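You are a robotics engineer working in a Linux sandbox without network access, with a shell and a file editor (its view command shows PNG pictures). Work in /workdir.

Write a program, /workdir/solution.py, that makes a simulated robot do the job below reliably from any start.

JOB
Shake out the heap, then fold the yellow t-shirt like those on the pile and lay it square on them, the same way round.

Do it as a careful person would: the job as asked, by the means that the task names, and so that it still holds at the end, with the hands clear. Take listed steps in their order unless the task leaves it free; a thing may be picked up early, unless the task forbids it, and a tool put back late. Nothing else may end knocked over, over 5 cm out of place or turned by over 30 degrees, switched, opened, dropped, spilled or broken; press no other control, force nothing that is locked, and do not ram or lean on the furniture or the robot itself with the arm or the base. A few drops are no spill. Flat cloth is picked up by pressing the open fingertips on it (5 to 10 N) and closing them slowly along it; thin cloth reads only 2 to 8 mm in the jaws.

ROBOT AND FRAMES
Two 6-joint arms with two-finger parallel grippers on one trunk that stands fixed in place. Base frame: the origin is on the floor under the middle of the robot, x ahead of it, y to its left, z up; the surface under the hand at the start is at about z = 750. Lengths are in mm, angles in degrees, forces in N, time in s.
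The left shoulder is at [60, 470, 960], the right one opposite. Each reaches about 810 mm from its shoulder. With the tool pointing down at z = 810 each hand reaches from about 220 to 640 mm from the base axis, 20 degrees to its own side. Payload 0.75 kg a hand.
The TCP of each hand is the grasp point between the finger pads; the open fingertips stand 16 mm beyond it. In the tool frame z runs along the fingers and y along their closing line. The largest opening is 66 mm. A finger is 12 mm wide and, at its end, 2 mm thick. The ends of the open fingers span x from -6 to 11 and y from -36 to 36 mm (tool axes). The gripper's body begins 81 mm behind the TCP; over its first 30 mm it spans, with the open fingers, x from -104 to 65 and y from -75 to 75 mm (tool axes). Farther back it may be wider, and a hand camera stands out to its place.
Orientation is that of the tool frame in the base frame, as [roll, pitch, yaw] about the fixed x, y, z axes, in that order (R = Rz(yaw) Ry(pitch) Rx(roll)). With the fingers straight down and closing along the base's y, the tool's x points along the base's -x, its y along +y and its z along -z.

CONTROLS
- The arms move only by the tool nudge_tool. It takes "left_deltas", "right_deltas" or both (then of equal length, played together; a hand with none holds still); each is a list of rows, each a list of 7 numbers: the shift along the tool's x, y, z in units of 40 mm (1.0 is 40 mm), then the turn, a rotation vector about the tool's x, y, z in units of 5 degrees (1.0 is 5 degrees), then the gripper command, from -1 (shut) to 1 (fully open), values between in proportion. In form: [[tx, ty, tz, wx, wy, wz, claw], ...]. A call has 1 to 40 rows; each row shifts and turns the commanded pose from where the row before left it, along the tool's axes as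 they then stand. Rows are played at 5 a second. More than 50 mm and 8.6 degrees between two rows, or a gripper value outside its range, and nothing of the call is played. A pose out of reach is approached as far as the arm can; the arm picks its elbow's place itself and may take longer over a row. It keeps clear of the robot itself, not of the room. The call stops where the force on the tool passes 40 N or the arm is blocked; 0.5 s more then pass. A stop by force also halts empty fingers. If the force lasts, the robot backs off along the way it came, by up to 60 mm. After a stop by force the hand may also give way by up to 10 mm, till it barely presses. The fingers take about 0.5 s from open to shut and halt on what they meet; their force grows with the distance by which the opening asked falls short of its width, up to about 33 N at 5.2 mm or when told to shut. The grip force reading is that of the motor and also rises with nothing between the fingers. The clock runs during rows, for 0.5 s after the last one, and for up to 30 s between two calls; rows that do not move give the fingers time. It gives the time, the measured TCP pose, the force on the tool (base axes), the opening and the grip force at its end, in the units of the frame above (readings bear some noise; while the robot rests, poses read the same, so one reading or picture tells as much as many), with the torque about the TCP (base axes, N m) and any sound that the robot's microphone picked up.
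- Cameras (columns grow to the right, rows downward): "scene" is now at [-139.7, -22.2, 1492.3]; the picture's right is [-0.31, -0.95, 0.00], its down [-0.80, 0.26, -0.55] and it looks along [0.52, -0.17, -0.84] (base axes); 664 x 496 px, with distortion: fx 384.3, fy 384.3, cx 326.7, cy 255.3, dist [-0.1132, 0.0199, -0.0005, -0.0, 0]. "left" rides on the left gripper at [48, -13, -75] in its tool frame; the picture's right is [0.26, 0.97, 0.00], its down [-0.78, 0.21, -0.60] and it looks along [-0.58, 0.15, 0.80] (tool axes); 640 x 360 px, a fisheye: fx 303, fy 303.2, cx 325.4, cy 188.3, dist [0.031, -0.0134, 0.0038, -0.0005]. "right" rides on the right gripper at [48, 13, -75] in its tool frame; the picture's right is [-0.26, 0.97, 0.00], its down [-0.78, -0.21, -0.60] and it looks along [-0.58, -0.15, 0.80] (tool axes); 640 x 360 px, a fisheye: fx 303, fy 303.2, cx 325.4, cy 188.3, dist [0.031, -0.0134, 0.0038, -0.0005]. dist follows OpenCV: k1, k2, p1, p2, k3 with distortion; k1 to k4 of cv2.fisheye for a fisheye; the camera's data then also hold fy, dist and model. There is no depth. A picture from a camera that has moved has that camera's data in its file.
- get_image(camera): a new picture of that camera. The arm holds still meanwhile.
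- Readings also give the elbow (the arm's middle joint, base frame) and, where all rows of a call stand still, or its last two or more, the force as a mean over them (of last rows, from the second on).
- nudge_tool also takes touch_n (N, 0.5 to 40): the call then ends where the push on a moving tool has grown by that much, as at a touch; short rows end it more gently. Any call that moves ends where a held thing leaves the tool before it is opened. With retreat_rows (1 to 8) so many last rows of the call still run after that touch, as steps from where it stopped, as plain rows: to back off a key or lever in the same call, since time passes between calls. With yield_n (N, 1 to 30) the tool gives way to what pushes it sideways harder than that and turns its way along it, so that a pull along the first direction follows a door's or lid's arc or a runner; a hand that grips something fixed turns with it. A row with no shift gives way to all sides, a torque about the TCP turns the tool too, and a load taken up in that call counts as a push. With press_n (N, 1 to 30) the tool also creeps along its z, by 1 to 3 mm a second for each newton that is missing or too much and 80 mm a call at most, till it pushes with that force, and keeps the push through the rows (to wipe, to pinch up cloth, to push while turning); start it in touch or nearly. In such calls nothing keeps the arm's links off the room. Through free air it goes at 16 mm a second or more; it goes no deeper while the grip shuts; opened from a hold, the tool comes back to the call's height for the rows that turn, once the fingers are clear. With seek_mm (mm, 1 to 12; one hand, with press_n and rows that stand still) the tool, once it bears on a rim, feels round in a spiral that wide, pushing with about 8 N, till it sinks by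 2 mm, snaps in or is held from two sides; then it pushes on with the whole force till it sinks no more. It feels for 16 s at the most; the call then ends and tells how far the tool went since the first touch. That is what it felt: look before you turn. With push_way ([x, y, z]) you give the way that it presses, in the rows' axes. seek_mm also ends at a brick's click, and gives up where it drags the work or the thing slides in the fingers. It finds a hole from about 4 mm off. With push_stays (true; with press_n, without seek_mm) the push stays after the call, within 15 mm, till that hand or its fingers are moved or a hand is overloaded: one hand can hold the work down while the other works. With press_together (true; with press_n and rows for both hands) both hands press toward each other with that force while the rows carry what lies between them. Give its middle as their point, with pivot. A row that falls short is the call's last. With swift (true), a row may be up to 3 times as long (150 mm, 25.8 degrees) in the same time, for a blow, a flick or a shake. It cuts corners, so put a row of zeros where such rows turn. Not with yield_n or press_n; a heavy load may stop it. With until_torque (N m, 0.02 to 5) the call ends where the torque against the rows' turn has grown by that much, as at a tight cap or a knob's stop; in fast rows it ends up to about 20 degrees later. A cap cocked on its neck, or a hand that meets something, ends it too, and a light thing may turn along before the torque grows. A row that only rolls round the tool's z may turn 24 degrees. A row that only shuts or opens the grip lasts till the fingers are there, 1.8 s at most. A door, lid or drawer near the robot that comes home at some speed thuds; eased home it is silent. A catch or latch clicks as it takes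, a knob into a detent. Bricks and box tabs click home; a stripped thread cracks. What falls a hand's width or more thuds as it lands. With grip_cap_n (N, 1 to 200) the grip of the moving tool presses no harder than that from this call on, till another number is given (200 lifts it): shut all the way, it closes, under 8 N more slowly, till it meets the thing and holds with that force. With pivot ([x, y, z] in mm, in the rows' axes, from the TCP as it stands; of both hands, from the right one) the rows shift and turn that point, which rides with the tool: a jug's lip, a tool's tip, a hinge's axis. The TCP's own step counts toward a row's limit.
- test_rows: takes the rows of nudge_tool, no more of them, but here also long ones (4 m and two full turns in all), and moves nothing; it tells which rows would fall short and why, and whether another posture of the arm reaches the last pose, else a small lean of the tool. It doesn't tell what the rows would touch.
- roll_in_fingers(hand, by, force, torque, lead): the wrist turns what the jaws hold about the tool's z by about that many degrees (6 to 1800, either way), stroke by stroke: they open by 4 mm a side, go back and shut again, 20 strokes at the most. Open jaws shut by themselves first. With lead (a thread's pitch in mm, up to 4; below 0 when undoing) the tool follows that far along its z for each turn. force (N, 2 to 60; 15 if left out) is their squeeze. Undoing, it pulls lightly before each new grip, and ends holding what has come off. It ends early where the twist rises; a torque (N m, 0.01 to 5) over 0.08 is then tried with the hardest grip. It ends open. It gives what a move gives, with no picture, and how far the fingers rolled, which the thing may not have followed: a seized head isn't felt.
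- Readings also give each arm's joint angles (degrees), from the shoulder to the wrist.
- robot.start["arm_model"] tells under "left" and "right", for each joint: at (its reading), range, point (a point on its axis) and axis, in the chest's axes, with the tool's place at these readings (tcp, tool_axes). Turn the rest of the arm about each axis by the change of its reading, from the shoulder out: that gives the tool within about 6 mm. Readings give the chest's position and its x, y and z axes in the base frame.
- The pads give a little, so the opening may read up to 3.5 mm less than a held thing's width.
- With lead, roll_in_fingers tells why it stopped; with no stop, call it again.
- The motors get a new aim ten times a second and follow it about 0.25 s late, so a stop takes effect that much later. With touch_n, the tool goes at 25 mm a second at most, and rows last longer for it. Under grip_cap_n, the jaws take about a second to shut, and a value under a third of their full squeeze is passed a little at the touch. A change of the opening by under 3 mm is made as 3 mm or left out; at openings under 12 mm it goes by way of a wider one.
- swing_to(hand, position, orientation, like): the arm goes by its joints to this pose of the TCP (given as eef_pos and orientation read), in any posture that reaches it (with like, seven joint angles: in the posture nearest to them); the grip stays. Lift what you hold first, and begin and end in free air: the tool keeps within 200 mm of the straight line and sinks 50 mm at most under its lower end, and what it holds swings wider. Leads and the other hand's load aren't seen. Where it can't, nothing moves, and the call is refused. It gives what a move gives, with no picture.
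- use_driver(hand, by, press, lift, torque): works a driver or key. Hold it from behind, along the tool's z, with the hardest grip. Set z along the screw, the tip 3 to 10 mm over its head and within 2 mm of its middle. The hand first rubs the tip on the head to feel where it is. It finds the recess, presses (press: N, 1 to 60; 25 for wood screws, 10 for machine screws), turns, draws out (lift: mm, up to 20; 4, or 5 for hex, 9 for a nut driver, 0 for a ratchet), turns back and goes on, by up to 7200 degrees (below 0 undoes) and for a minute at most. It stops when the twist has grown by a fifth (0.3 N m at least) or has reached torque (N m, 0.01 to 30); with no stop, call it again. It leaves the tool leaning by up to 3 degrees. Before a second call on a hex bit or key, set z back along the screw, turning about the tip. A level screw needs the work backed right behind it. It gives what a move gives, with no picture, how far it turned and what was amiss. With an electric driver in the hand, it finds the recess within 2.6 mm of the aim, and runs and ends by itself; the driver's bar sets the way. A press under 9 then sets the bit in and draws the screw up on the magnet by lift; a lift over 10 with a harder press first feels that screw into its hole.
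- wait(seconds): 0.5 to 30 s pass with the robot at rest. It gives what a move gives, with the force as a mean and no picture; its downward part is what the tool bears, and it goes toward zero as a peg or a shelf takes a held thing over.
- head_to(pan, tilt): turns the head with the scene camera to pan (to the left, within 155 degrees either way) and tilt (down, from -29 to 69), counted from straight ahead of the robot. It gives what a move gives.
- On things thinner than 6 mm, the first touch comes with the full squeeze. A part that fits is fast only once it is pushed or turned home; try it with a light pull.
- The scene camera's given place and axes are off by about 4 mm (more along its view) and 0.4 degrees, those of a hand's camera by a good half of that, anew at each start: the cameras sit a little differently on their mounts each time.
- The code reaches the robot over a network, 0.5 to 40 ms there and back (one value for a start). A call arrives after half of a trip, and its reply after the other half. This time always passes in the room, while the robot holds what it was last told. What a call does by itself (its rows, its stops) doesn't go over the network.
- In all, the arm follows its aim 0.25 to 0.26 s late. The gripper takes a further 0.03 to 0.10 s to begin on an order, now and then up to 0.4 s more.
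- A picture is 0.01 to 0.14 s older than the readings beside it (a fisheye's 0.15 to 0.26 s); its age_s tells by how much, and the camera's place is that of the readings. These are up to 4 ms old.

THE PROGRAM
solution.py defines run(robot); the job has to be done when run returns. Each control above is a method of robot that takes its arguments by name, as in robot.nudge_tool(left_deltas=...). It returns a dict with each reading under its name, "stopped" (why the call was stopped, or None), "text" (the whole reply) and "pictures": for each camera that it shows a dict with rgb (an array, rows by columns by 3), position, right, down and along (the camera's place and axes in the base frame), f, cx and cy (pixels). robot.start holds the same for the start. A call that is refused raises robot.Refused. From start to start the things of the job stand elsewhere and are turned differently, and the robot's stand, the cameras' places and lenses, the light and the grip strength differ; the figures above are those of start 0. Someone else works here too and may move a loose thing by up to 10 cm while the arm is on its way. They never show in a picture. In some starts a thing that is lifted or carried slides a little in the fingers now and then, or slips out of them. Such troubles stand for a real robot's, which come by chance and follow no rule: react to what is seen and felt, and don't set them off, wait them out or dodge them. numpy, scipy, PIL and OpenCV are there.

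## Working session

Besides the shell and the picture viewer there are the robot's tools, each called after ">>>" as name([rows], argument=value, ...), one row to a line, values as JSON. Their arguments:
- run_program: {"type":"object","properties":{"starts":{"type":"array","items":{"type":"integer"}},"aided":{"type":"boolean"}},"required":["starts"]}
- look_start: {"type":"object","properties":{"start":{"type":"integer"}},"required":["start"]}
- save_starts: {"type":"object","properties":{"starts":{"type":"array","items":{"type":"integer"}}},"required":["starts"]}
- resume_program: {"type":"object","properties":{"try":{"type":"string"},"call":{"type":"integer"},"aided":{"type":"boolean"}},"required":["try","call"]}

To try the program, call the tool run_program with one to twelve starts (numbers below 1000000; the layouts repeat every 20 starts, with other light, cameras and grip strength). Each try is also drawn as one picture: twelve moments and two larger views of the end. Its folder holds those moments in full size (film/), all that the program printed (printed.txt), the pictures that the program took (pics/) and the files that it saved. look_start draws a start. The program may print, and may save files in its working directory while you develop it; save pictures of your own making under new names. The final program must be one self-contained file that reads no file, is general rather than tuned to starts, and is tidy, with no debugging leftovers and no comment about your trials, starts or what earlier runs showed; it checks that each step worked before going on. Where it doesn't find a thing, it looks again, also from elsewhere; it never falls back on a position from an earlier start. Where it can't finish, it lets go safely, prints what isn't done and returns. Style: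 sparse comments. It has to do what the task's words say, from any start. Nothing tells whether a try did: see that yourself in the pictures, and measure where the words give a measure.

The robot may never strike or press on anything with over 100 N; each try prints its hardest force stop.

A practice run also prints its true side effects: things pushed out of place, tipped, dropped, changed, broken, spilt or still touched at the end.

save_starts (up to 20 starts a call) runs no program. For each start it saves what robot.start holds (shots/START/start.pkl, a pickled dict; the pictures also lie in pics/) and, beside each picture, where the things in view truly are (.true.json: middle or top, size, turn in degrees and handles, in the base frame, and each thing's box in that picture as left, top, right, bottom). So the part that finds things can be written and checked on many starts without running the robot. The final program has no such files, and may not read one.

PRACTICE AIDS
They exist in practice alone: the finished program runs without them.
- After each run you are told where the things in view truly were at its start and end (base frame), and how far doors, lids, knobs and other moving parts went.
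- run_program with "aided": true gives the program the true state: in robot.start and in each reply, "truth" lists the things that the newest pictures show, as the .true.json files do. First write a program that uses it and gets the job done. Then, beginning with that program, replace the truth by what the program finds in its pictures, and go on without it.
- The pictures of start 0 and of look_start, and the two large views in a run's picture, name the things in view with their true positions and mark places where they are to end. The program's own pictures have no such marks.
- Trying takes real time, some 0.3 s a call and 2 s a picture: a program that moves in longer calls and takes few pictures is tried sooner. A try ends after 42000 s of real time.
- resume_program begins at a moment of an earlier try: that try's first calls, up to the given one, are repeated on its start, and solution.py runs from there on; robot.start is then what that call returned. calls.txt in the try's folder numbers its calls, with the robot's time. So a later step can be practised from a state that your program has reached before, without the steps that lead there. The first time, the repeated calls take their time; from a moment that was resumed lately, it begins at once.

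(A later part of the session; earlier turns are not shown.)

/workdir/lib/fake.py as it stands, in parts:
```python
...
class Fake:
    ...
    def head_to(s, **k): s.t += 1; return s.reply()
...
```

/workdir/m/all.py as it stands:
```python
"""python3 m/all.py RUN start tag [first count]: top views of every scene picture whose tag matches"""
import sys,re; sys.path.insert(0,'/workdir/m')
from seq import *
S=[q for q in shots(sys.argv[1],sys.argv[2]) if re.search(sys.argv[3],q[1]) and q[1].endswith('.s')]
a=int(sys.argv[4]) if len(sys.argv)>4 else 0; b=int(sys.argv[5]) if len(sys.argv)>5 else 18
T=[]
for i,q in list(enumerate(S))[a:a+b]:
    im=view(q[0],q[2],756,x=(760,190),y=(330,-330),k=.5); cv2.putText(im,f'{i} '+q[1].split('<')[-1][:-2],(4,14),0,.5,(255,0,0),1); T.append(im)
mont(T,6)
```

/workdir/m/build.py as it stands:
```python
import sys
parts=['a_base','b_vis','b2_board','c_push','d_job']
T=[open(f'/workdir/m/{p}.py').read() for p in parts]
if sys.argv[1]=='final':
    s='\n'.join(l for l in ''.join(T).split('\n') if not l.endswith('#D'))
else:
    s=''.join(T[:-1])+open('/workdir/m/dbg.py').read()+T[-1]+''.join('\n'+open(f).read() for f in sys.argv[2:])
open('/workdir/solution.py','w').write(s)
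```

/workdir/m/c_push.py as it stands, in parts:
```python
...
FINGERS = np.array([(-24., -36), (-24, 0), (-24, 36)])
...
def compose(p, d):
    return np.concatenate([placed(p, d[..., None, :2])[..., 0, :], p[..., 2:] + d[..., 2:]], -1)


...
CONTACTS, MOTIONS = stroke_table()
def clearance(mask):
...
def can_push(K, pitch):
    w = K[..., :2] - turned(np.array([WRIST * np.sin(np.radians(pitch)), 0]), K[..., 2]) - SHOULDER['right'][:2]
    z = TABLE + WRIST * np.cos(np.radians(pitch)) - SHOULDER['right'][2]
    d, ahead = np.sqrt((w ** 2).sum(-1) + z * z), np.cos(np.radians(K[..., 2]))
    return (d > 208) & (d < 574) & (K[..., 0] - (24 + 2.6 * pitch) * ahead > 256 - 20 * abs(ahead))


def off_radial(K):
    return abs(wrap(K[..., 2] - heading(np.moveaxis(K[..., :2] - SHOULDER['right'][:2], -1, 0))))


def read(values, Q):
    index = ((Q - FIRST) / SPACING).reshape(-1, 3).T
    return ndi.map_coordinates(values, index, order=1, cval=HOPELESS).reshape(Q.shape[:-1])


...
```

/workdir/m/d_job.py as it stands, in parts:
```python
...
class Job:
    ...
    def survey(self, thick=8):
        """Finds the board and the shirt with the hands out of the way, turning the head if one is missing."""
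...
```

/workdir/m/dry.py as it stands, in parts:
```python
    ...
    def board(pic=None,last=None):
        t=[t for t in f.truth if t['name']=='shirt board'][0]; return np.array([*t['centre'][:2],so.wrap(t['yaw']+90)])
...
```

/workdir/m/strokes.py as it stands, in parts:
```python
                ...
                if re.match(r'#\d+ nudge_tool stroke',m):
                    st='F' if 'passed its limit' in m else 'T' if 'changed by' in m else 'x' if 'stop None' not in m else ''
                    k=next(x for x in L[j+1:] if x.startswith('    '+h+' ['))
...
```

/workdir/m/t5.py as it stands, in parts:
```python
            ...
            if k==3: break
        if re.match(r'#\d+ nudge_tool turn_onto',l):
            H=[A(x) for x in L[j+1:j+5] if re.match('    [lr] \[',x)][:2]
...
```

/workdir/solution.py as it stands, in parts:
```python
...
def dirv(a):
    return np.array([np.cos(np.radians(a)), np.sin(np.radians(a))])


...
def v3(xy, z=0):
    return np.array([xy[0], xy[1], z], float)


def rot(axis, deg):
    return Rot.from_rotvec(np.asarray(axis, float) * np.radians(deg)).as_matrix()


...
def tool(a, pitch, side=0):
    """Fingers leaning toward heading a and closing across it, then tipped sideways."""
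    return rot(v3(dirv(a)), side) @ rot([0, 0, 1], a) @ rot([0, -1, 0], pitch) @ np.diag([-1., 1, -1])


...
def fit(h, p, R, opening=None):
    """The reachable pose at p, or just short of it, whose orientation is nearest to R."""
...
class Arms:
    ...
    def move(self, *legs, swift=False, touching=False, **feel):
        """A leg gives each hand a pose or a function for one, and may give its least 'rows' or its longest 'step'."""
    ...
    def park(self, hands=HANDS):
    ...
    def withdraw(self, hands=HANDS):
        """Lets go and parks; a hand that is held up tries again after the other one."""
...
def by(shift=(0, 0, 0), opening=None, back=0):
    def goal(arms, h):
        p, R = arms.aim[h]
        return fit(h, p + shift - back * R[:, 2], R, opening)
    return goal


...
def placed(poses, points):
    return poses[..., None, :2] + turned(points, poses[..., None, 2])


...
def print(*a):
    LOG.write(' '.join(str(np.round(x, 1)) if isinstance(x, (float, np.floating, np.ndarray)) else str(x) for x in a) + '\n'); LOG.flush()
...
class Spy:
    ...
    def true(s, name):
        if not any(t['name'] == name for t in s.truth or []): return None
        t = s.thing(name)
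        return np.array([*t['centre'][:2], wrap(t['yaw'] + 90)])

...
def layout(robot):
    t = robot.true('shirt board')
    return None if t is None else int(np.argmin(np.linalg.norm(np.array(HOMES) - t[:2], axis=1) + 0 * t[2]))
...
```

View /workdir/tmp/o.png

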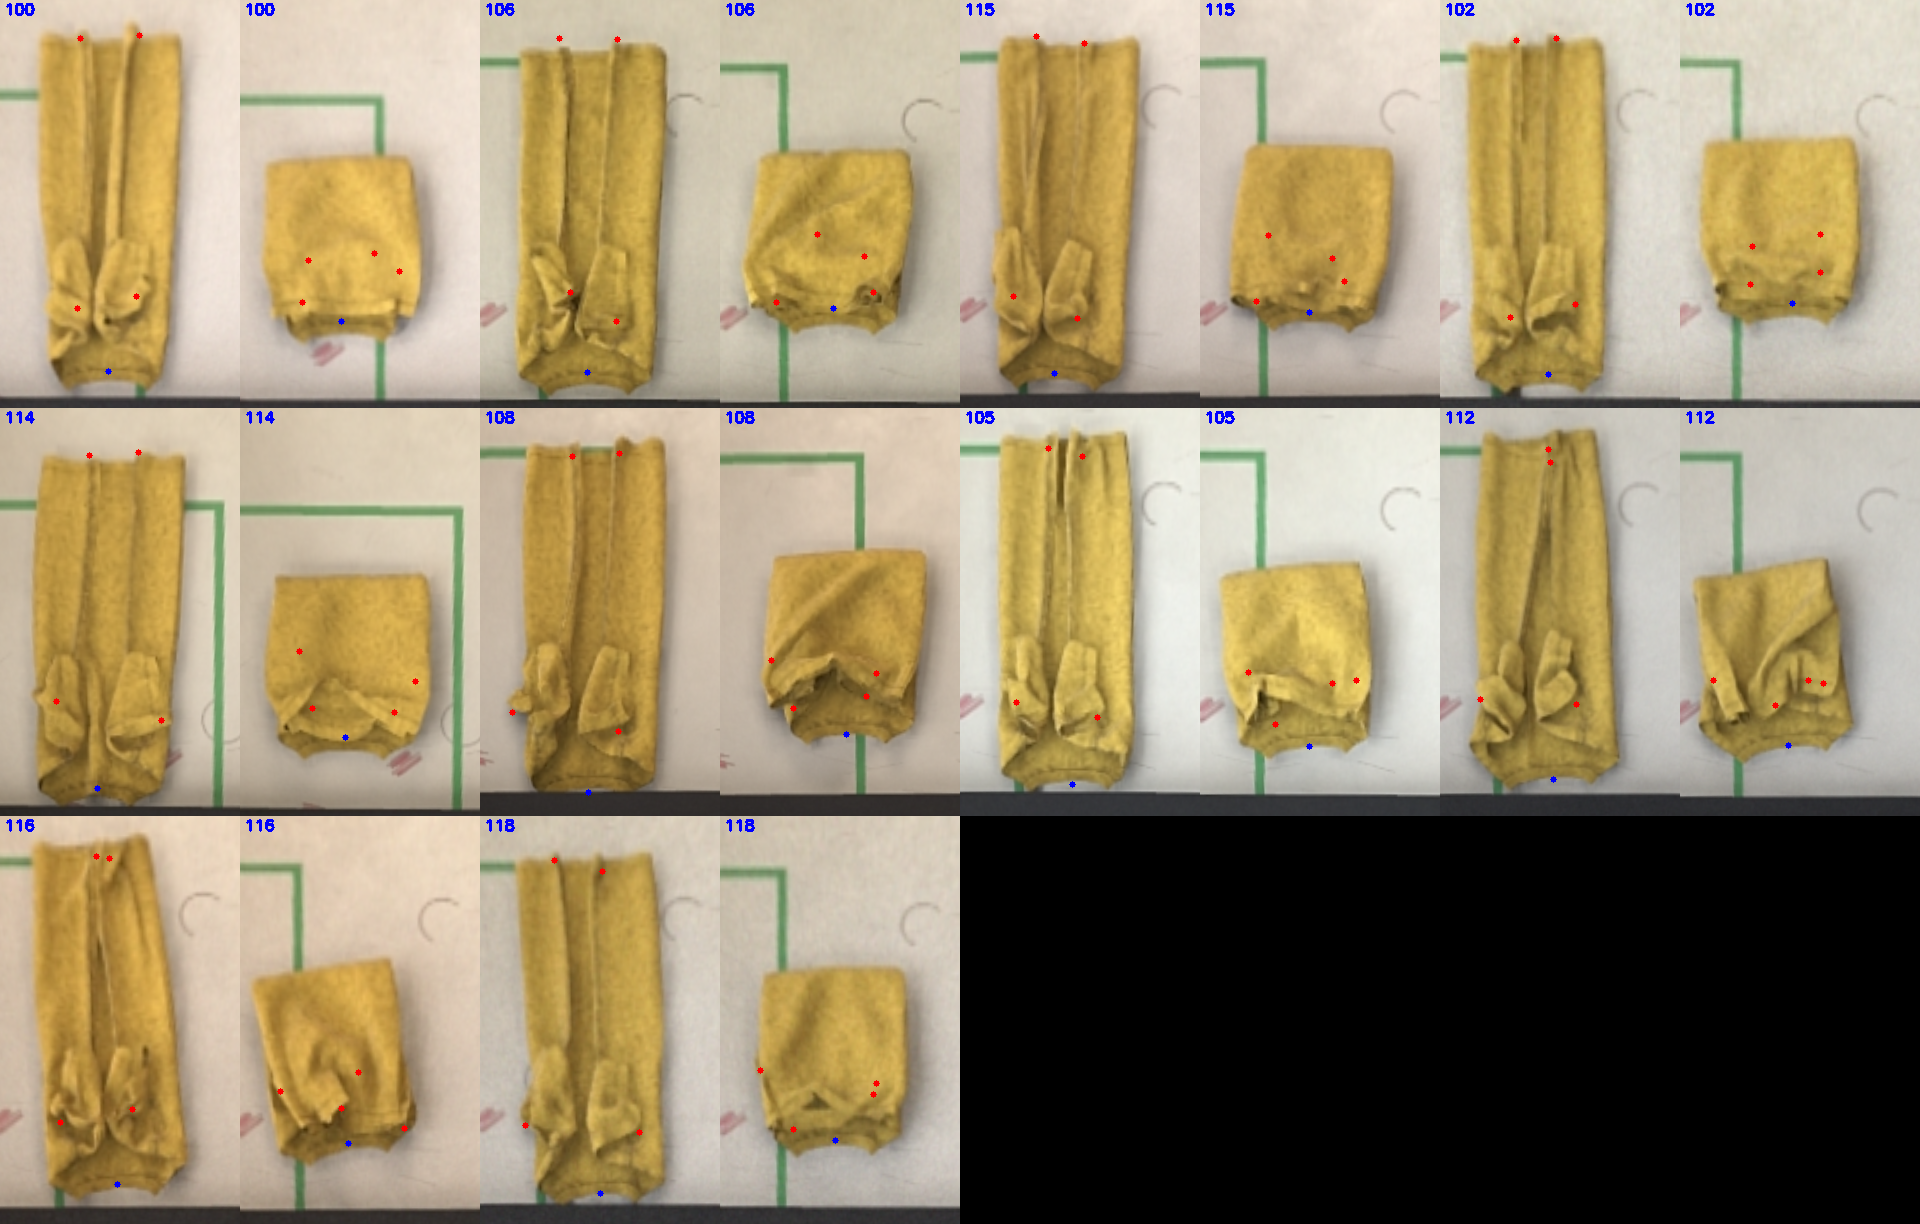

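```bash
cd /workdir; for s in 112 116 114 106; do echo "== $s"; awk '/^flat/{n++} n>=2' runs/037_start$s/log.txt | awk '/^strip/{print; exit} {print}' | grep -vE "get_image|TEXT" | sed -E 's/dt [0-9]+ [0-9:]+ //; s/ stop None//; s/ nudge_tool//; s/ \| c .*//; s/ q \[.*//' | cut -c1-170 | paste -sd'\n' | awk '/^#/{printf "\n%s ", $2; next} /^    [lr] /{printf "%s", $0; next} {printf "\n%s", $0}'; echo; done
```

```text
== 112

flat 141.4 313.2 -431.1 [650.6  11.1] 0.7
    T [[632, 152, 757], [625, -140, 757], [296, -226, 758], [344, 181, 751]] [217.0, 14.0, 752.0] 0.9 782.0
measure -1.2 [157, 160, 156, 164, 153, 166, 185, 230, 190, 247, 156, 155]
fold right 156.0 218
hover<line_up<turn_in     l [303, -165, 840] lag [1, -1, 4] F [1, -2, 3] w 33.7    r [615, -142, 847] lag [-2, 2, -3] F [-17, -11, 0] w 33.8
   align right [-0.9 -2.7  0.1 -1.2  0.1  1.7]
   align left [-2.3  4.5 -1.3  3.6 -4.4 -5.1]
pinch<take<turn_in     l [321, -210, 769] lag [3, -6, 16] F [-6, 14, 12] w 30.6    r [618, -137, 755] lag [0, 4, 3] F [-17, -9, 5] w 30.9
press<pinch<take     r [619, -137, 755] lag [2, 5, 9] F [9, 6, 11] w 31.3
pinch<take<turn_in     l [321, -212, 768] lag [3, -8, 19] F [-7, 13, 13] w 17.2    r [621, -136, 755] lag [4, 6, 12] F [4, 2, 10] w 16.0
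pinch<take<turn_in     l [322, -213, 768] lag [3, -8, 22] F [-6, 14, 13] w 2.6    r [621, -134, 756] lag [4, 9, 16] F [-6, -3, 11] w 2.7
pinch<take<turn_in     l [322, -213, 768] lag [3, -9, 20] F [0, -1, 9] w 2.6    r [622, -133, 756] lag [5, 9, 14] F [11, 7, 9] w 2.7
turn_in<fold_side<twice     l [323, -13, 765] lag [0, -3, -3] F [6, -10, -2] w 2.6    r [629, -22, 768] lag [0, 2, 0] F [-2, -2, 3] w 2.6
turn_in<fold_side<twice     l [324, 55, 840] lag [0, -2, -5] F [4, -9, -4] w 21.4    r [627, 1, 828] lag [-2, -3, -25] F [0, -1, -5] w 21.6
park<turn_in<fold_side     l [284, 499, 1026] lag [-6, -1, -4] F [-2, 0, -4] w 45.6    r [294, -500, 1026] lag [4, 0, -4] F [4, -1, 3] w 45.6
    T [[638, 168, 755], [649, 6, 772], [326, -31, 771], [346, 181, 751]] [233.0, -1.0, 752.0] 0.7 784.0
measure -0.1 [171, 68, 165, 79, 157, 85, 188, 88, 191, 90, 138, 93]
fold left 166.8 179.1
hover<line_up<turn_in     l [619, 177, 850] lag [-2, -1, 0] F [-15, 7, 1] w 33.7    r [313, 158, 844] lag [5, 1, 6] F [1, 2, 4] w 33.7
   align left [ 0.6  4.9 -0.6  5.7 -0.3 -3.1]
   align right [ 0.1 -2.6 -0.2 -3.2 -1.1  0.4]
pinch<take<turn_in     l [618, 168, 758] lag [-3, -5, 4] F [-21, 9, 7] w 33.7    r [327, 196, 766] lag [6, 3, 15] F [-6, -14, 9] w 30.8
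press<pinch<take     l [618, 168, 758] lag [-1, -6, 8] F [10, -5, 10] w 33.8
pinch<take<turn_in     l [620, 168, 757] lag [1, -5, 11] F [-19, 9, 10] w 16.2    r [330, 198, 766] lag [9, 5, 17] F [-4, -12, 11] w 14.3
pinch<take<turn_in     l [623, 166, 758] lag [4, -8, 15] F [-14, 6, 11] w 2.2    r [331, 199, 766] lag [10, 6, 20] F [-4, -9, 11] w 6.3
pinch<take<turn_in     l [623, 166, 758] lag [4, -8, 13] F [12, -7, 10] w 2.2    r [331, 199, 766] lag [10, 6, 18] F [-1, 1, 10] w 6.3
turn_in<fold_side<twice     l [628, 30, 773] lag [0, -3, 5] F [1, -1, 4] w 2.2    r [324, 80, 766] lag [3, 2, -2] F [6, 12, 0] w 3.6
turn_in<fold_side<twice     l [625, 5, 830] lag [-3, 0, -23] F [3, -3, -5] w 22.3    r [321, 11, 837] lag [0, 2, -8] F [6, 10, -3] w 21.6
park<turn_in<fold_side     l [293, 500, 1029] lag [3, 0, -1] F [6, 1, 4] w 46.2    r [287, -500, 1021] lag [-3, 0, -9] F [-2, 1, -4] w 45.6
    T [[632, 12, 776], [648, 14, 767], [329, -21, 770], [336, 99, 775]] [236.0, 8.0, 752.0] 0.5 792.0
measure -0.7 [88, 62, 91, 73, 90, 78, 89, 81, 89, 83, 92, 88]
    T [[632, 12, 776], [648, 14, 767], [329, -21, 770], [336, 99, 775]] [236.0, 8.0, 752.0] 0.5 792.0
measure -1.1 [88, 62, 91, 74, 89, 79, 87, 83, 86, 86, 90, 90]
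    T [[632, 12, 776], [648, 14, 767], [329, -21, 770], [336, 99, 775]] [236.0, 8.0, 752.0] 0.5 792.0
strip [669.1  26.1] 1.4 [73, 71, 81, 81, 83, 85, 85, 84, 95, 87]
== 116

flat 142.2 315.8 -436.3 [654.9  17.3] 2.3
    T [[643, 170, 762], [646, -136, 754], [315, -218, 754], [322, 221, 752]] [228.0, 13.0, 752.0] 0.9 786.0
measure 0.2 [159, 159, 155, 165, 155, 169, 182, 232, 208, 246, 148, 167]
fold right 155.2 218
hover<line_up<turn_in     l [317, -162, 838] lag [6, 2, 5] F [1, 2, 4] w 31.5    r [619, -137, 848] lag [-6, 1, -2] F [-16, -10, 0] w 31.2
   align right [11.7  2.6  1.7  0.8 -4.1  2.8]
   align left [-0.8 -6.3  2.1 -1.9 -3.7 -0.8]
pinch<take<turn_in     l [327, -195, 755] lag [0, 0, 4] F [-6, 14, 6] w 31.2    r [609, -137, 753] lag [-4, 4, 1] F [-16, -10, 3] w 31.2
press<pinch<take     l [328, -198, 755] lag [2, -4, 11] F [-2, 4, 6] w 31.2    r [613, -135, 752] lag [1, 7, 8] F [6, 3, 6] w 31.2
press<pinch<take     l [329, -200, 754] lag [4, -7, 18] F [0, -2, 8] w 31.2    r [614, -134, 752] lag [3, 9, 13] F [9, 6, 9] w 31.2
pinch<take<turn_in     l [329, -200, 754] lag [4, -8, 20] F [1, -5, 9] w 15.6    r [615, -131, 752] lag [4, 11, 16] F [9, 7, 8] w 16.7
pinch<take<turn_in     l [329, -201, 754] lag [4, -8, 23] F [-4, 11, 12] w 6.5    r [615, -129, 753] lag [4, 13, 20] F [-7, -5, 13] w 6.8
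pinch<take<turn_in     l [329, -201, 754] lag [4, -8, 21] F [-4, 10, 10] w 6.5    r [615, -129, 753] lag [4, 13, 18] F [1, 2, 10] w 6.8
turn_in<fold_side<twice     l [326, -2, 760] lag [0, 0, -8] F [4, -8, -3] w 2.3    r [619, -24, 768] lag [-3, 1, 0] F [-8, -8, 3] w 3.0
turn_in<fold_side<twice     l [325, 64, 837] lag [0, -2, -8] F [3, -7, -3] w 22.4    r [618, 4, 827] lag [-4, 0, -26] F [5, 5, -5] w 22.0
park<turn_in<fold_side     l [286, 494, 1025] lag [-4, -6, -5] F [-2, -1, -3] w 46.4    r [293, -498, 1032] lag [3, 2, 2] F [5, 0, 2] w 46.0
    T [[647, 178, 761], [641, -4, 779], [329, -17, 770], [324, 221, 753]] [236.0, 5.0, 752.0] 0.7 786.0
measure 1.0 [165, 63, 159, 74, 157, 84, 188, 87, 212, 91, 141, 94]
fold left 161.3 196.4
hover<line_up<turn_in     l [623, 179, 853] lag [1, 1, 3] F [-3, 3, 2] w 31.2    r [308, 167, 836] lag [2, -2, 4] F [2, 2, 4] w 31.2
   align left [ 2.3  2.9  1.3 -2.4 -1.1 -1.9]
   align right [-0.9 12.4  1.9  2.1 -5.4  5.3]
pinch<take<turn_in     l [621, 173, 754] lag [1, -2, 1] F [-3, 2, 3] w 31.2    r [321, 196, 754] lag [-1, 1, 3] F [-6, -14, 6] w 31.2
press<pinch<take     l [621, 174, 753] lag [3, -2, 8] F [8, -4, 10] w 31.2    r [323, 198, 754] lag [1, 5, 10] F [-3, -4, 6] w 31.2
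press<pinch<take     r [324, 200, 754] lag [3, 7, 17] F [1, 4, 8] w 31.2
press<pinch<take     r [325, 200, 754] lag [4, 9, 21] F [3, 8, 8] w 31.2
pinch<take<turn_in     l [622, 178, 751] lag [4, 2, 10] F [-6, 5, 12] w 14.8    r [329, 199, 754] lag [9, 8, 24] F [-2, -2, 10] w 14.4
pinch<take<turn_in     l [625, 173, 751] lag [7, -3, 13] F [4, -2, 10] w 4.6    r [331, 198, 754] lag [10, 7, 27] F [-3, -9, 12] w 5.7
pinch<take<turn_in     l [625, 173, 751] lag [7, -3, 11] F [-2, 1, 9] w 4.6    r [331, 199, 754] lag [11, 8, 25] F [-4, -12, 12] w 5.7
turn_in<fold_side<twice     l [631, 47, 770] lag [1, 0, 2] F [4, -3, 2] w 2.3    r [324, 46, 760] lag [-1, 1, -8] F [5, 11, -3] w 3.0
turn_in<fold_side<twice     l [629, 22, 829] lag [-2, 4, -24] F [1, 0, -4] w 22.4    r [327, -24, 838] lag [0, -1, -7] F [5, 8, -4] w 22.0
park<turn_in<fold_side     l [296, 495, 1026] lag [6, -5, -4] F [4, 1, 2] w 46.4    r [294, -502, 1021] lag [4, -2, -9] F [-2, -1, -3] w 46.0
    T [[649, 30, 767], [647, 13, 773], [333, -16, 770], [317, 74, 771]] [239.0, 3.0, 752.0] 0.5 786.0
measure 0.6 [91, 60, 92, 74, 87, 84, 81, 88, 80, 92, 77, 97]
    T [[649, 30, 767], [647, 13, 773], [333, -16, 770], [317, 74, 771]] [239.0, 3.0, 752.0] 0.5 786.0
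measure 0.3 [91, 60, 91, 74, 86, 85, 79, 90, 78, 94, 75, 99]
    T [[649, 30, 767], [647, 13, 773], [333, -16, 770], [317, 74, 771]] [239.0, 3.0, 752.0] 0.5 786.0
strip [666.   36.5] 4.8 [74, 73, 80, 80, 85, 85, 84, 84, 87, 86]
== 114

flat 135.8 313.0 -436.2 [639.6   3.2] -2.9
    T [[649, 154, 752], [639, -152, 761], [336, -191, 751], [346, 185, 751]] [225.0, 27.0, 752.0] 0.9 785.0
measure -4.4 [154, 161, 155, 161, 153, 164, 189, 216, 190, 207, 151, 121]
fold right 156.7 194.5
hover<line_up<turn_in     l [288, -141, 852] lag [1, 1, 7] F [1, -2, 3] w 31.3    r [597, -155, 847] lag [-1, -4, -3] F [-13, -8, 0] w 32.8
   align right [-3.   3.5 -0.4  1.5  1.  -1. ]
   align left [-2.2  1.4 -0.2  1.9 -2.  -1.7]
pinch<take<turn_in     l [295, -167, 761] lag [-3, -1, 11] F [-7, 19, 10] w 31.3    r [603, -155, 753] lag [2, -1, 2] F [1, 1, 4] w 32.8
press<pinch<take     r [604, -155, 752] lag [4, 0, 8] F [10, 7, 9] w 32.8
pinch<take<turn_in     l [299, -169, 762] lag [1, -3, 13] F [-6, 14, 8] w 15.8    r [604, -151, 753] lag [4, 4, 11] F [-9, -5, 8] w 15.8
press<pinch<take     l [300, -171, 762] lag [2, -6, 17] F [2, -4, 8] w 16.2    r [604, -151, 753] lag [5, 4, 14] F [0, 2, 10] w 15.8
pinch<take<turn_in     l [303, -171, 762] lag [5, -6, 20] F [1, 1, 9] w 3.2    r [605, -149, 753] lag [6, 7, 16] F [7, 6, 12] w 6.1
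pinch<take<turn_in     l [303, -171, 762] lag [5, -6, 18] F [-2, 4, 10] w 3.2    r [604, -149, 753] lag [6, 7, 14] F [-2, 0, 10] w 6.1
turn_in<fold_side<twice     l [307, -20, 765] lag [-2, 0, -3] F [4, -11, -4] w 2.9    r [617, -41, 764] lag [-1, -5, -4] F [-11, -9, 4] w 2.2
turn_in<fold_side<twice     l [313, 48, 841] lag [-1, 0, -4] F [4, -8, -3] w 22.0    r [617, -13, 826] lag [-3, -5, -27] F [6, 5, -4] w 22.0
park<turn_in<fold_side     l [287, 499, 1023] lag [-3, -1, -7] F [-2, 0, -3] w 46.1    r [295, -497, 1029] lag [5, 3, -1] F [5, 0, 3] w 46.1
    T [[649, 152, 752], [651, -30, 767], [312, -62, 777], [347, 185, 751]] [228.0, 25.0, 752.0] 0.7 784.0
measure -3.7 [153, 94, 154, 97, 153, 97, 193, 94, 192, 97, 146, 93]
fold left 148.6 180.1
hover<line_up<turn_in     l [619, 156, 850] lag [-1, 3, 0] F [-15, 9, 0] w 31.0    r [309, 163, 830] lag [2, -3, -4] F [0, 1, 2] w 31.0
   align left [-5.2 -4.4 -1.8  4.4  1.6  0.3]
   align right [-1.1  2.2  0.   0.6  0.8  0.5]
pinch<take<turn_in     l [623, 155, 757] lag [-2, -3, 4] F [-2, 0, 2] w 31.0    r [331, 201, 760] lag [8, -1, 8] F [-4, -13, 11] w 31.0
press<pinch<take     l [623, 155, 757] lag [1, -4, 12] F [8, -4, 11] w 31.0
pinch<take<turn_in     l [625, 159, 756] lag [2, 1, 15] F [-12, 6, 13] w 16.6    r [331, 203, 759] lag [8, 1, 11] F [-5, -12, 12] w 15.5
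pinch<take<turn_in     l [628, 155, 756] lag [6, -4, 19] F [-4, 1, 12] w 2.2    r [332, 203, 760] lag [9, 1, 14] F [-3, -9, 12] w 6.8
pinch<take<turn_in     l [628, 155, 756] lag [6, -4, 17] F [10, -4, 11] w 2.2    r [332, 203, 760] lag [9, 1, 12] F [-3, -11, 11] w 6.8
turn_in<fold_side<twice     l [625, 54, 772] lag [-1, -1, 4] F [2, -2, 3] w 2.2    r [318, 83, 764] lag [3, -1, -4] F [5, 11, 1] w 6.1
turn_in<fold_side<twice     l [619, 28, 830] lag [-5, 2, -23] F [0, 0, -4] w 22.0    r [310, 13, 830] lag [-1, -3, -15] F [5, 10, -4] w 22.0
park<turn_in<fold_side     l [292, 497, 1027] lag [2, -3, -3] F [4, 1, 3] w 46.1    r [288, -497, 1023] lag [-2, 3, -7] F [0, -1, -4] w 46.1
    T [[641, 38, 762], [645, -23, 766], [309, -52, 777], [333, 80, 762]] [224.0, 28.0, 763.0] 0.5 791.0
measure -4.1 [95, 86, 95, 89, 90, 90, 81, 87, 75, 89, 73, 88]
    T [[641, 38, 762], [645, -23, 766], [309, -52, 777], [333, 80, 762]] [224.0, 28.0, 763.0] 0.5 791.0
measure -4.6 [95, 86, 94, 90, 88, 92, 80, 89, 73, 92, 71, 91]
    T [[641, 38, 762], [645, -23, 766], [309, -52, 777], [333, 80, 762]] [224.0, 28.0, 763.0] 0.5 791.0
strip [639.4  10.8] -1.9 [87, 92, 92, 91, 90, 90, 86, 83, 81, 81]
== 106

flat 136.7 309.3 -427.3 [634.    5.1] 0.0
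    T [[650, 157, 755], [641, -143, 759], [306, -224, 757], [334, 172, 751]] [228.0, 13.0, 753.0] 1.0 781.0
measure -1.2 [154, 158, 154, 160, 152, 162, 185, 232, 186, 240, 137, 142]
fold right 153.8 218
hover<line_up<turn_in     l [289, -171, 840] lag [2, -1, 4] F [1, -2, 3] w 31.3    r [598, -146, 849] lag [-2, 2, -1] F [-11, -7, 0] w 33.6
   align right [-7.2 -1.8 -0.   2.9  2.3  0.3]
   align left [-1.8 -8.2  0.7 -1.7 -1.1 -0.7]
pinch<take<turn_in     l [302, -198, 753] lag [1, 0, 2] F [-6, 16, 6] w 31.3    r [605, -143, 753] lag [-3, 4, 1] F [-19, -10, 5] w 33.8
press<pinch<take     l [303, -200, 753] lag [2, -4, 8] F [2, -3, 5] w 31.3    r [606, -143, 753] lag [-1, 4, 6] F [8, 6, 11] w 31.6
press<pinch<take     l [303, -202, 752] lag [4, -7, 16] F [2, -5, 6] w 31.3
press<pinch<take     l [304, -203, 752] lag [5, -11, 22] F [2, -3, 9] w 31.3
pinch<take<turn_in     l [308, -202, 753] lag [8, -10, 25] F [-4, 14, 14] w 16.1    r [608, -143, 752] lag [1, 4, 8] F [-14, -9, 9] w 14.8
pinch<take<turn_in     l [310, -202, 753] lag [11, -10, 28] F [-3, 9, 14] w 2.4    r [608, -141, 752] lag [2, 6, 12] F [-8, -4, 10] w 2.4
pinch<take<turn_in     l [310, -202, 753] lag [11, -10, 26] F [-3, 8, 12] w 2.4    r [608, -141, 752] lag [2, 6, 10] F [-3, -2, 10] w 2.4
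turn_in<fold_side<twice     l [306, -4, 762] lag [0, 0, -6] F [5, -10, -4] w 2.4    r [616, -31, 768] lag [-2, 2, 0] F [-5, -4, 3] w 2.2
turn_in<fold_side<twice     l [305, 62, 838] lag [-2, -2, -7] F [3, -9, -3] w 22.3    r [613, -5, 828] lag [-6, 0, -25] F [8, 9, -4] w 22.3
park<turn_in<fold_side     l [285, 494, 1024] lag [-5, -6, -6] F [-3, 0, -4] w 46.4    r [292, -503, 1027] lag [2, -3, -3] F [5, -1, 3] w 46.4
    T [[649, 156, 754], [650, -22, 767], [296, -26, 771], [336, 171, 751]] [231.0, 10.0, 755.0] 0.7 780.0
measure -0.6 [152, 86, 152, 88, 153, 85, 189, 84, 187, 83, 131, 79]
fold left 147.7 174.7
hover<line_up<turn_in     l [568, 155, 843] lag [0, 1, 6] F [2, -2, 4] w 31.3    r [298, 154, 847] lag [3, 0, 6] F [1, 3, 4] w 31.3
   align left [ -2.1 -10.1  -0.2  -3.    0.6  -2.2]
   align right [-1.  -4.6 -1.2 -1.6  2.2 -1.5]
pinch<take<turn_in     l [605, 160, 756] lag [-3, -4, 5] F [-9, 6, 7] w 31.3    r [310, 188, 757] lag [3, 0, 5] F [-5, -16, 6] w 31.3
press<pinch<take     l [606, 159, 756] lag [-1, -4, 9] F [-7, 5, 8] w 31.2    r [311, 190, 757] lag [5, 4, 12] F [-2, -6, 7] w 31.3
press<pinch<take     r [312, 192, 756] lag [6, 7, 18] F [2, 4, 8] w 31.3
press<pinch<take     r [312, 193, 756] lag [7, 9, 22] F [3, 7, 8] w 31.3
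pinch<take<turn_in     l [608, 158, 756] lag [1, -6, 11] F [-8, 6, 10] w 14.8    r [314, 193, 757] lag [9, 9, 25] F [-2, -6, 12] w 16.3
pinch<take<turn_in     l [609, 157, 756] lag [2, -7, 14] F [-9, 6, 10] w 2.2    r [315, 194, 757] lag [10, 10, 28] F [-4, -14, 15] w 7.9
pinch<take<turn_in     l [609, 157, 756] lag [2, -7, 12] F [-6, 3, 9] w 2.2    r [315, 194, 757] lag [10, 10, 26] F [-2, -10, 14] w 7.9
turn_in<fold_side<twice     l [612, 64, 766] lag [-3, 2, -2] F [-15, 14, 3] w 2.2    r [308, 79, 761] lag [2, -1, -7] F [5, 13, -4] w 3.4
turn_in<fold_side<twice     l [613, 39, 831] lag [-1, 6, -22] F [-1, 2, -4] w 22.3    r [305, 13, 838] lag [0, 1, -7] F [5, 11, -3] w 22.3
park<turn_in<fold_side     l [292, 498, 1026] lag [2, -2, -4] F [3, 1, 3] w 46.4    r [286, -498, 1020] lag [-4, 2, -10] F [-3, -1, -4] w 46.4
    T [[652, 51, 762], [651, -22, 766], [298, -22, 771], [325, 132, 758]] [233.0, 14.0, 754.0] 0.5 779.0
measure -1.4 [92, 88, 90, 88, 88, 84, 104, 82, 111, 83, 84, 80]
    T [[652, 51, 762], [651, -22, 766], [298, -22, 771], [325, 132, 758]] [233.0, 14.0, 754.0] 0.5 779.0
measure -1.9 [92, 88, 88, 89, 86, 85, 101, 85, 110, 86, 80, 84]
tuck left 118.1 -310
hover<line_up<turn_in     l [329, 125, 857] lag [1, -2, 7] F [1, -1, 3] w 33.3
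   align left [-5.4 -8.2  0.6 -3.8 -2.4 -0.4]
pinch<take<turn_in     l [334, 132, 756] lag [1, -4, 5] F [0, 0, 2] w 30.3
press<pinch<take     l [334, 131, 754] lag [2, -6, 6] F [0, -2, 4] w 30.3
press<pinch<take     l [335, 131, 754] lag [2, -6, 8] F [1, -3, 5] w 30.3
press<pinch<take     l [335, 130, 753] lag [3, -7, 10] F [-1, 0, 9] w 30.0
pinch<take<turn_in     l [335, 130, 753] lag [3, -8, 12] F [-1, 1, 12] w 13.9
pinch<take<turn_in     l [336, 128, 753] lag [4, -9, 15] F [-1, 0, 15] w 3.0
pinch<take<turn_in     l [336, 129, 753] lag [4, -9, 13] F [-2, 2, 14] w 3.0
turn_in<tuck_in<twice     l [332, 65, 770] lag [1, 4, 2] F [-6, 10, 2] w 2.9
turn_in<tuck_in<twice     l [328, 39, 840] lag [-2, 6, -13] F [0, 2, -4] w 21.8
park<turn_in<tuck_in     l [289, 491, 1022] lag [-1, -9, -8] F [0, 2, -4] w 45.8    r [288, -499, 1023] lag [-2, 1, -7] F [-1, 0, -1] w 46.4
    T [[652, 51, 762], [651, -22, 766], [298, -21, 771], [335, 37, 784]] [234.0, 16.0, 753.0] 0.5 792.0
measure -1.8 [92, 88, 89, 89, 88, 84, 87, 84, 89, 86, 87, 83]
    T [[652, 51, 762], [651, -22, 766], [298, -21, 771], [335, 37, 784]] [234.0, 16.0, 753.0] 0.5 792.0
strip [642.8   5.4] -2.0 [92, 87, 88, 89, 87, 87, 86, 86, 85, 85]
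```

```bash
cd /workdir; awk '/^goal back/{n++} n>=1 && n<=3' runs/037_start106/log.txt | cut -c1-220 | grep -v "^    T "; python3 m/all.py 037 101 survey 0 18; cp tmp/o.png tmp/o1.png; python3 m/all.py 037 103 survey 0 18
```

```text
goal back [ 486. -312.  -27.] plan [ 459. -119.  274.] [ 490. -269.  249.] off 127.3
#173 nudge_tool stroke<slide_board<push_back dt 7 02:17 clock 234.2 stop None
    r [457, -98, 751] lag [0, -3, -2] F [4, 4, 8] w 65.0 q [-10, 84, -45]
#174 nudge_tool stroke<slide_board<push_back dt 36 02:18 clock 237.5 stop None
    r [489, -258, 752] lag [-1, 8, -1] F [4, 4, 7] w 65.5 q [-10, 69, -36]
#175 nudge_tool stroke<slide_board<push_back dt 10 02:18 clock 238.3 stop None
    r [488, -259, 752] lag [-1, 13, -1] F [12, 11, 6] w 65.7 q [-10, 68, -35]
#176 nudge_tool stroke<slide_board<push_back dt 13 02:18 clock 239.8 stop None
    r [495, -247, 909] lag [-5, -4, -22] F [-1, 0, -5] w 65.5 q [-9, 98, -38]
#177 nudge_tool park<stroke<slide_board dt 2 02:18 clock 241.1 stop None
    l [289, 500, 1026] lag [-1, 0, -4] F [2, 0, 1] w 45.8 q [0, 88, -17]
    r [288, -506, 1023] lag [-2, -6, -7] F [5, -1, 3] w 45.4 q [0, 87, -18]
#178 get_image survey<slide_board<push_back.s dt 1 02:18 clock None stop None
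board [ 368.  -358.   -22.5] true [ 378. -356.  -23.]
goal back [ 486. -312.  -27.] plan [ 341. -477.   68.] [ 382. -394.   73.] off 68.8
#179 nudge_tool stroke<slide_board<push_back dt 6 02:18 clock 244.6 stop None
    r [331, -498, 753] lag [0, 0, 0] F [2, 0, 3] w 63.4 q [32, 28, -113]
#180 nudge_tool stroke<slide_board<push_back dt 3 02:19 clock 246.1 stop stopped in row 5 (right hand): the force on the tool passed its limit at 45 N (the readings are from after the stop); the commanded pose is now the
    TEXT stops so far: 1, the hardest at 45 N
    TEXT stopped in row 5 (right hand): the force on the tool passed its limit at 45 N (the readings are from after the stop); the commanded pose is now the measured one
    r [344, -480, 752] lag [-37, -83, -1] F [3, 2, 1] w 65.5 q [32, 26, -106]
#181 nudge_tool stroke<slide_board<push_back dt 3 02:19 clock 247.6 stop None
    TEXT stops so far: 1, the hardest at 45 N
    r [328, -507, 922] lag [-6, 3, -8] F [-1, 1, -4] w 66.0 q [15, 64, -90]
#182 swing_to park<stroke<slide_board dt 3 02:19 clock 249.3 stop None
    TEXT stops so far: 1, the hardest at 45 N
    r [287, -500, 1021] lag [-47, 10, 91] F [-1, -1, -5] w 66.0 q [0, 87, -18]
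#183 nudge_tool park<stroke<slide_board dt 2 02:19 clock 250.2 stop None
    TEXT stops so far: 1, the hardest at 45 N
    l [289, 500, 1025] lag [-1, 0, -5] F [0, 0, 1] w 45.8 q [0, 88, -17]
    r [287, -500, 1022] lag [-3, 0, -8] F [-2, 0, -5] w 46.0 q [0, 88, -18]
#184 get_image survey<slide_board<push_back.s dt 1 02:19 clock None stop None
board [ 368.  -358.   -22.5] true [ 378. -356.  -23.]
goal back [ 486. -312.  -27.] plan [ 341. -477.   68.] [ 382. -394.   73.] off 68.8
#185 nudge_tool stroke<slide_board<push_back dt 6 02:19 clock 253.7 stop None
    TEXT stops so far: 1, the hardest at 45 N
    r [331, -499, 753] lag [-1, 0, 0] F [3, 0, 4] w 66.0 q [31, 27, -113]
#186 nudge_tool stroke<slide_board<push_back dt 3 02:19 clock 255.2 stop stopped in row 5 (right hand): the force on the tool passed its limit at 41 N (the readings are from after the stop); the commanded pose is now the
    TEXT stops so far: 2, the hardest at 45 N
    TEXT stopped in row 5 (right hand): the force on the tool passed its limit at 41 N (the readings are from after the stop); the commanded pose is now the measured one
    r [339, -490, 752] lag [-42, -93, -1] F [2, 1, 3] w 65.4 q [32, 26, -107]
#187 nudge_tool stroke<slide_board<push_back dt 3 02:19 clock 256.7 stop None
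    TEXT stops so far: 2, the hardest at 45 N
    r [326, -518, 924] lag [-4, 2, -6] F [0, 1, -5] w 66.0 q [15, 64, -92]
#188 swing_to park<stroke<slide_board dt 3 02:19 clock 258.4 stop None
    TEXT stops so far: 2, the hardest at 45 N
    r [287, -500, 1021] lag [-43, 20, 91] F [0, -1, -4] w 66.0 q [0, 87, -18]
#189 nudge_tool park<stroke<slide_board dt 2 02:19 clock 259.3 stop None
    TEXT stops so far: 2, the hardest at 45 N
    l [289, 500, 1025] lag [-1, 0, -5] F [1, 0, 0] w 45.8 q [0, 88, -17]
    r [286, -500, 1023] lag [-4, 0, -7] F [-1, 1, -6] w 46.0 q [0, 88, -18]
#190 get_image survey<slide_board<push_back.s dt 1 02:19 clock None stop None
board [ 368.  -358.   -22.5] true [ 378. -356.  -23.]
```

View /workdir/tmp/o1.png

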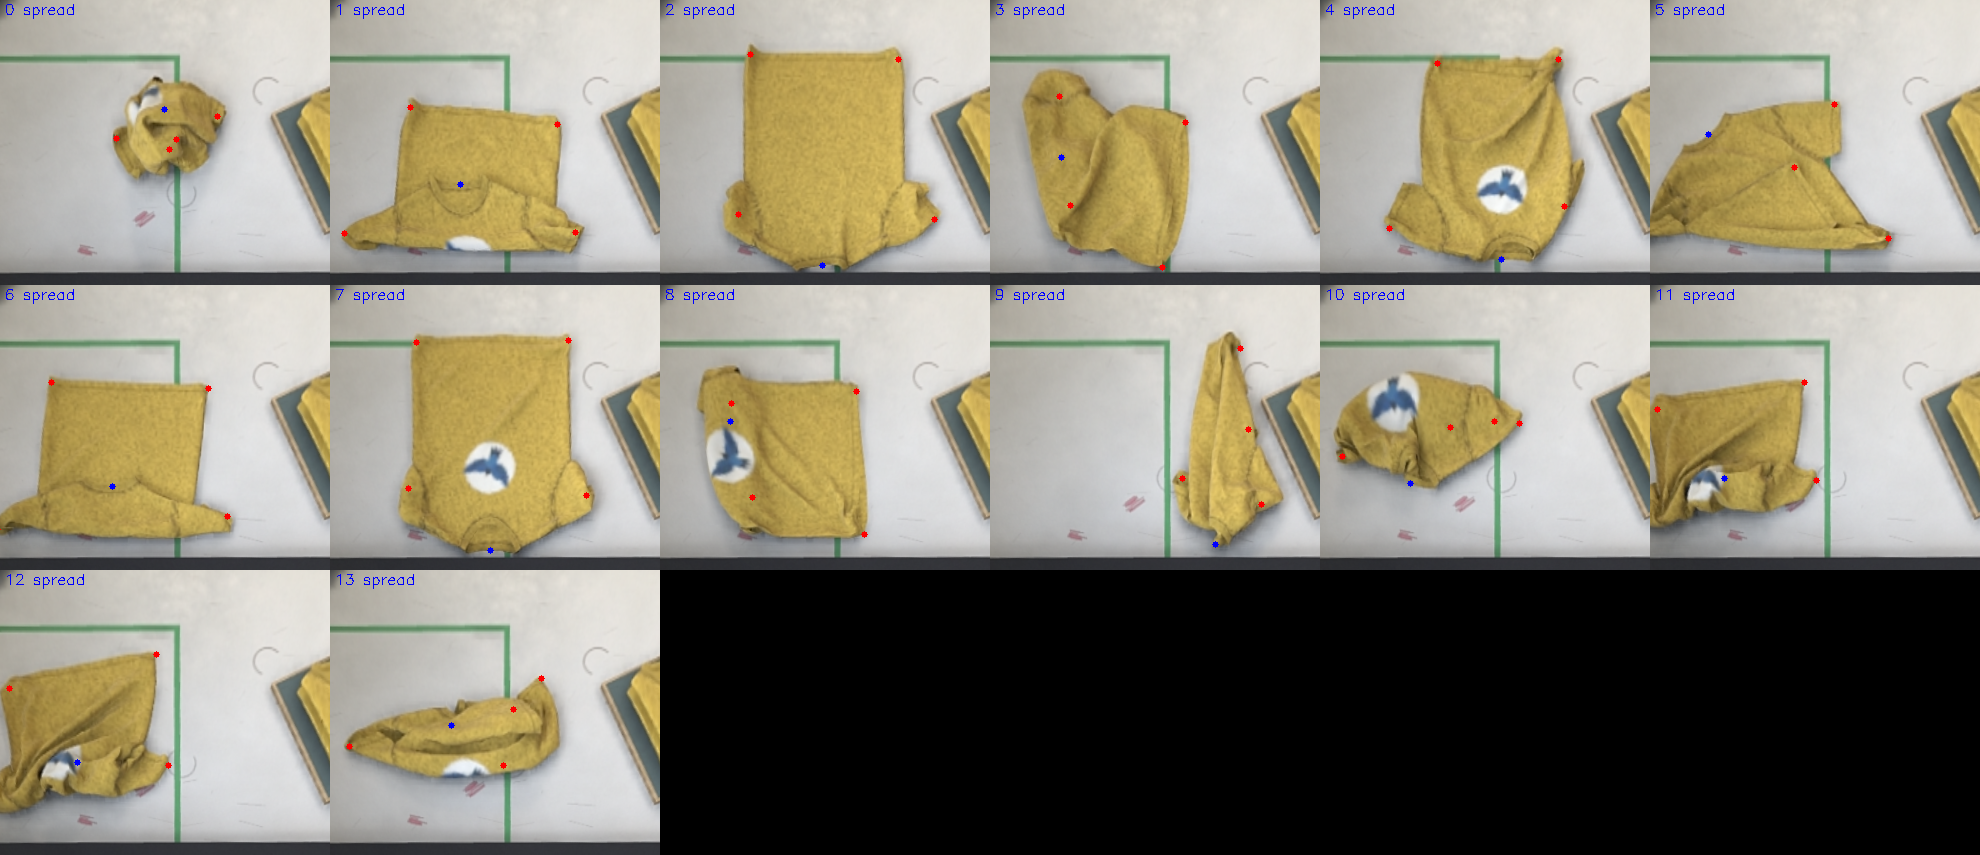

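View /workdir/tmp/o.png

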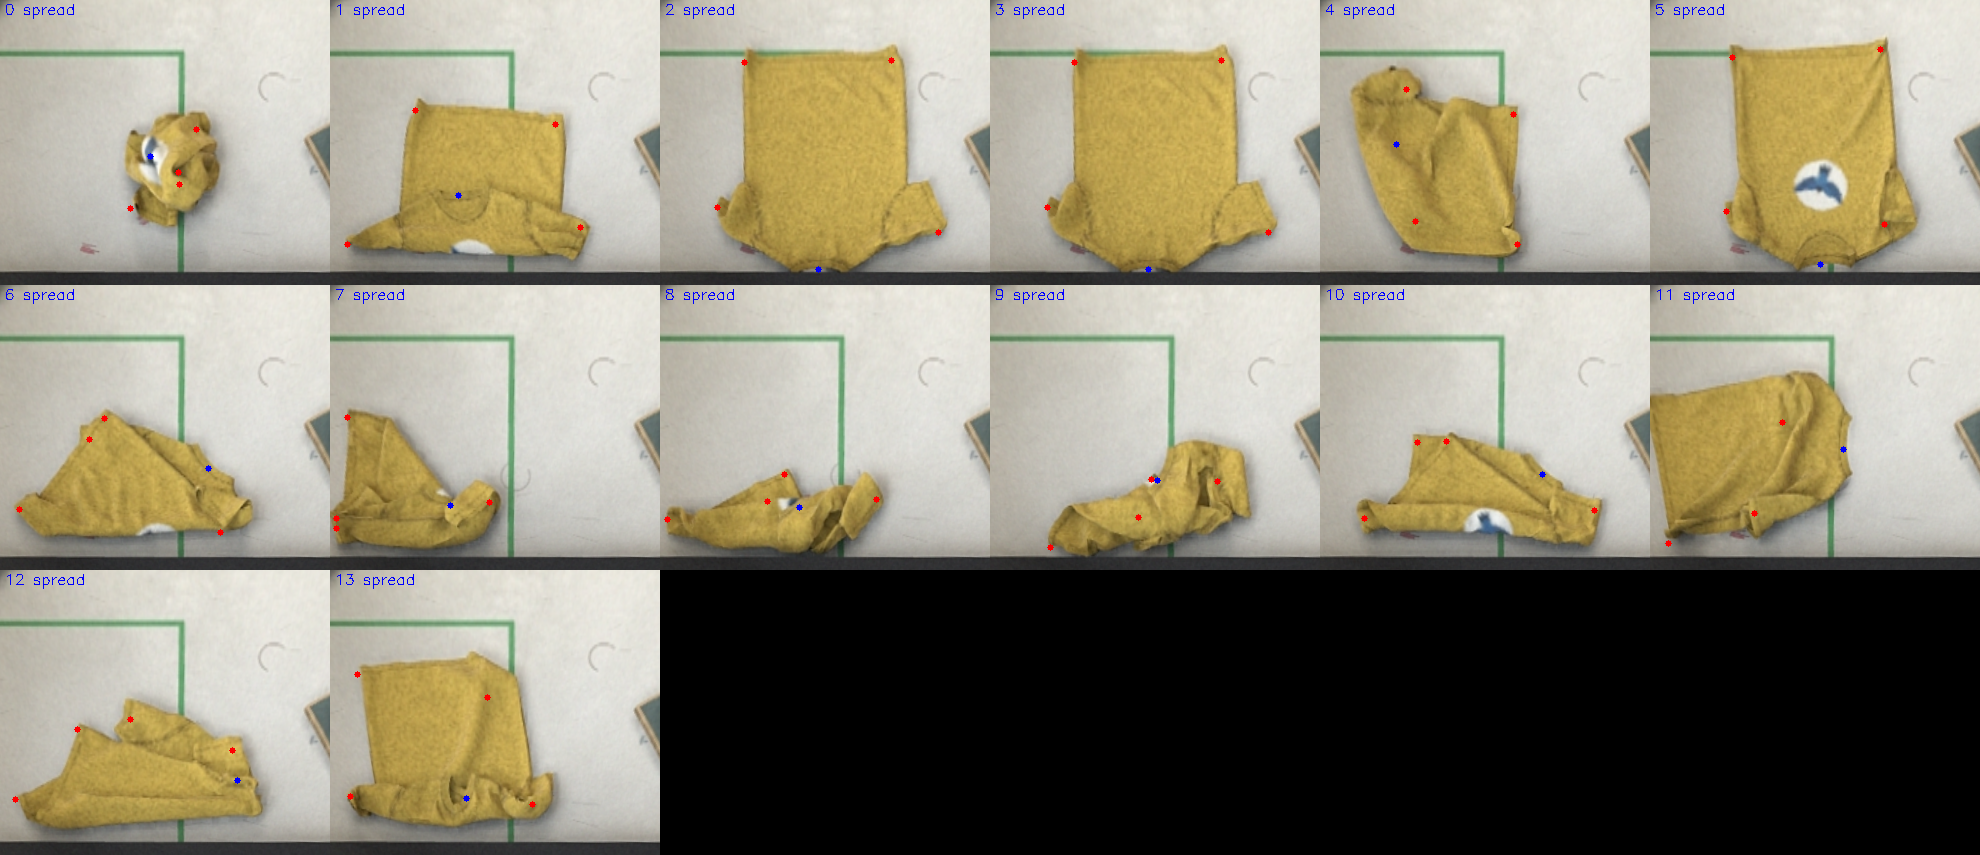

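```bash
cd /workdir; cp m/d_job.py m/d_job_037.bak; cp m/c_push.py m/c_push_037.bak; cat > m/r_push2.py <<'EOF'

def stroke2(arms, K, press, step, h='right'):
    pitch = 14 if can_push(K, 14).all() else 0
    flip, way = rot([0, 0, 1], 180 * (off_radial(K[0]) > 95)), dirv(K[-1, 2])
    def at(k, back, z):
        pose = v3(k[:2] - back * dirv(k[2]), z), tool(k[2], pitch) @ flip, 66
        return {h: fit(h, *pose)} if z > 850 else {h: pose, 'step': 46 if z > 770 else step}
    arms.move(at(K[0], 24, 900), at(K[0], 24, 790), {}, at(K[0], 24, 753), touching=True)
    down = (arms.aim[h][1].T @ [0, 0, -1]).tolist()
    arms.move({h: arms.aim[h] + (None,), 'rows': 2}, *[at(k, 3, 753) for k in [*K[:-1:2], K[-1]]], {}, {}, touching=True, press_n=press, push_way=down)
    print('RESULT pitch', pitch, 'stop', arms.state['stopped'], 'short', (K[-1, :2] - arms.pose(h)[0][:2]) @ way, 'z', arms.pose(h)[0][2])
    arms.adrift.add(h)
    arms.move({h: by(v3(-22 * way, 8))}, {h: by(v3(-10 * way, 170))})
    arms.park()

def run(robot):
    robot = Spy(robot)
    job = Job(robot); s = layout(robot)
    robot.head_to(pan=0, tilt=50); job.arms.park()
    job.survey(24); job.pushed = True
    press, step = [(1, 12), (3, 12), (2, 25)][s % 3]
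    for want in (65, 45, 20, 65):
        Q = compose(job.board[None, None, :], MOTIONS[:, :7]); K = compose(Q, CONTACTS)
        oc = clearance(job.mask)
        ok = (can_push(K, 0) | can_push(K, 14)).all(1) & (job.slider.on_table(placed(K[:, 0], FINGERS)).min(-1) > 4) & (oc(placed(K[:, 0], FINGERS)).min(-1) > 14)
        off = off_radial(K[:, 0]); i = np.argmin(np.where(ok, abs(off - want), 999))
        b0 = robot.true('shirt board')
        try:
            stroke2(job.arms, K[i], press, step)
        except (Trouble, robot.Refused) as t:
            print('RESULT', t); job.arms.withdraw()
        job.survey(24)
        b1 = robot.true('shirt board')
        print('RESULT press', press, 'step', step, 'off', off[i], 'K', K[i, 0].round(), 'planned', (Q[i, -1] - Q[i, 0]).round(), 'got', b1 - b0)
EOF
python3 m/build.py dev m/r_push2.py; python3 -c "
import ast;ast.parse(open('solution.py').read())"
```

```text
(no output)
```

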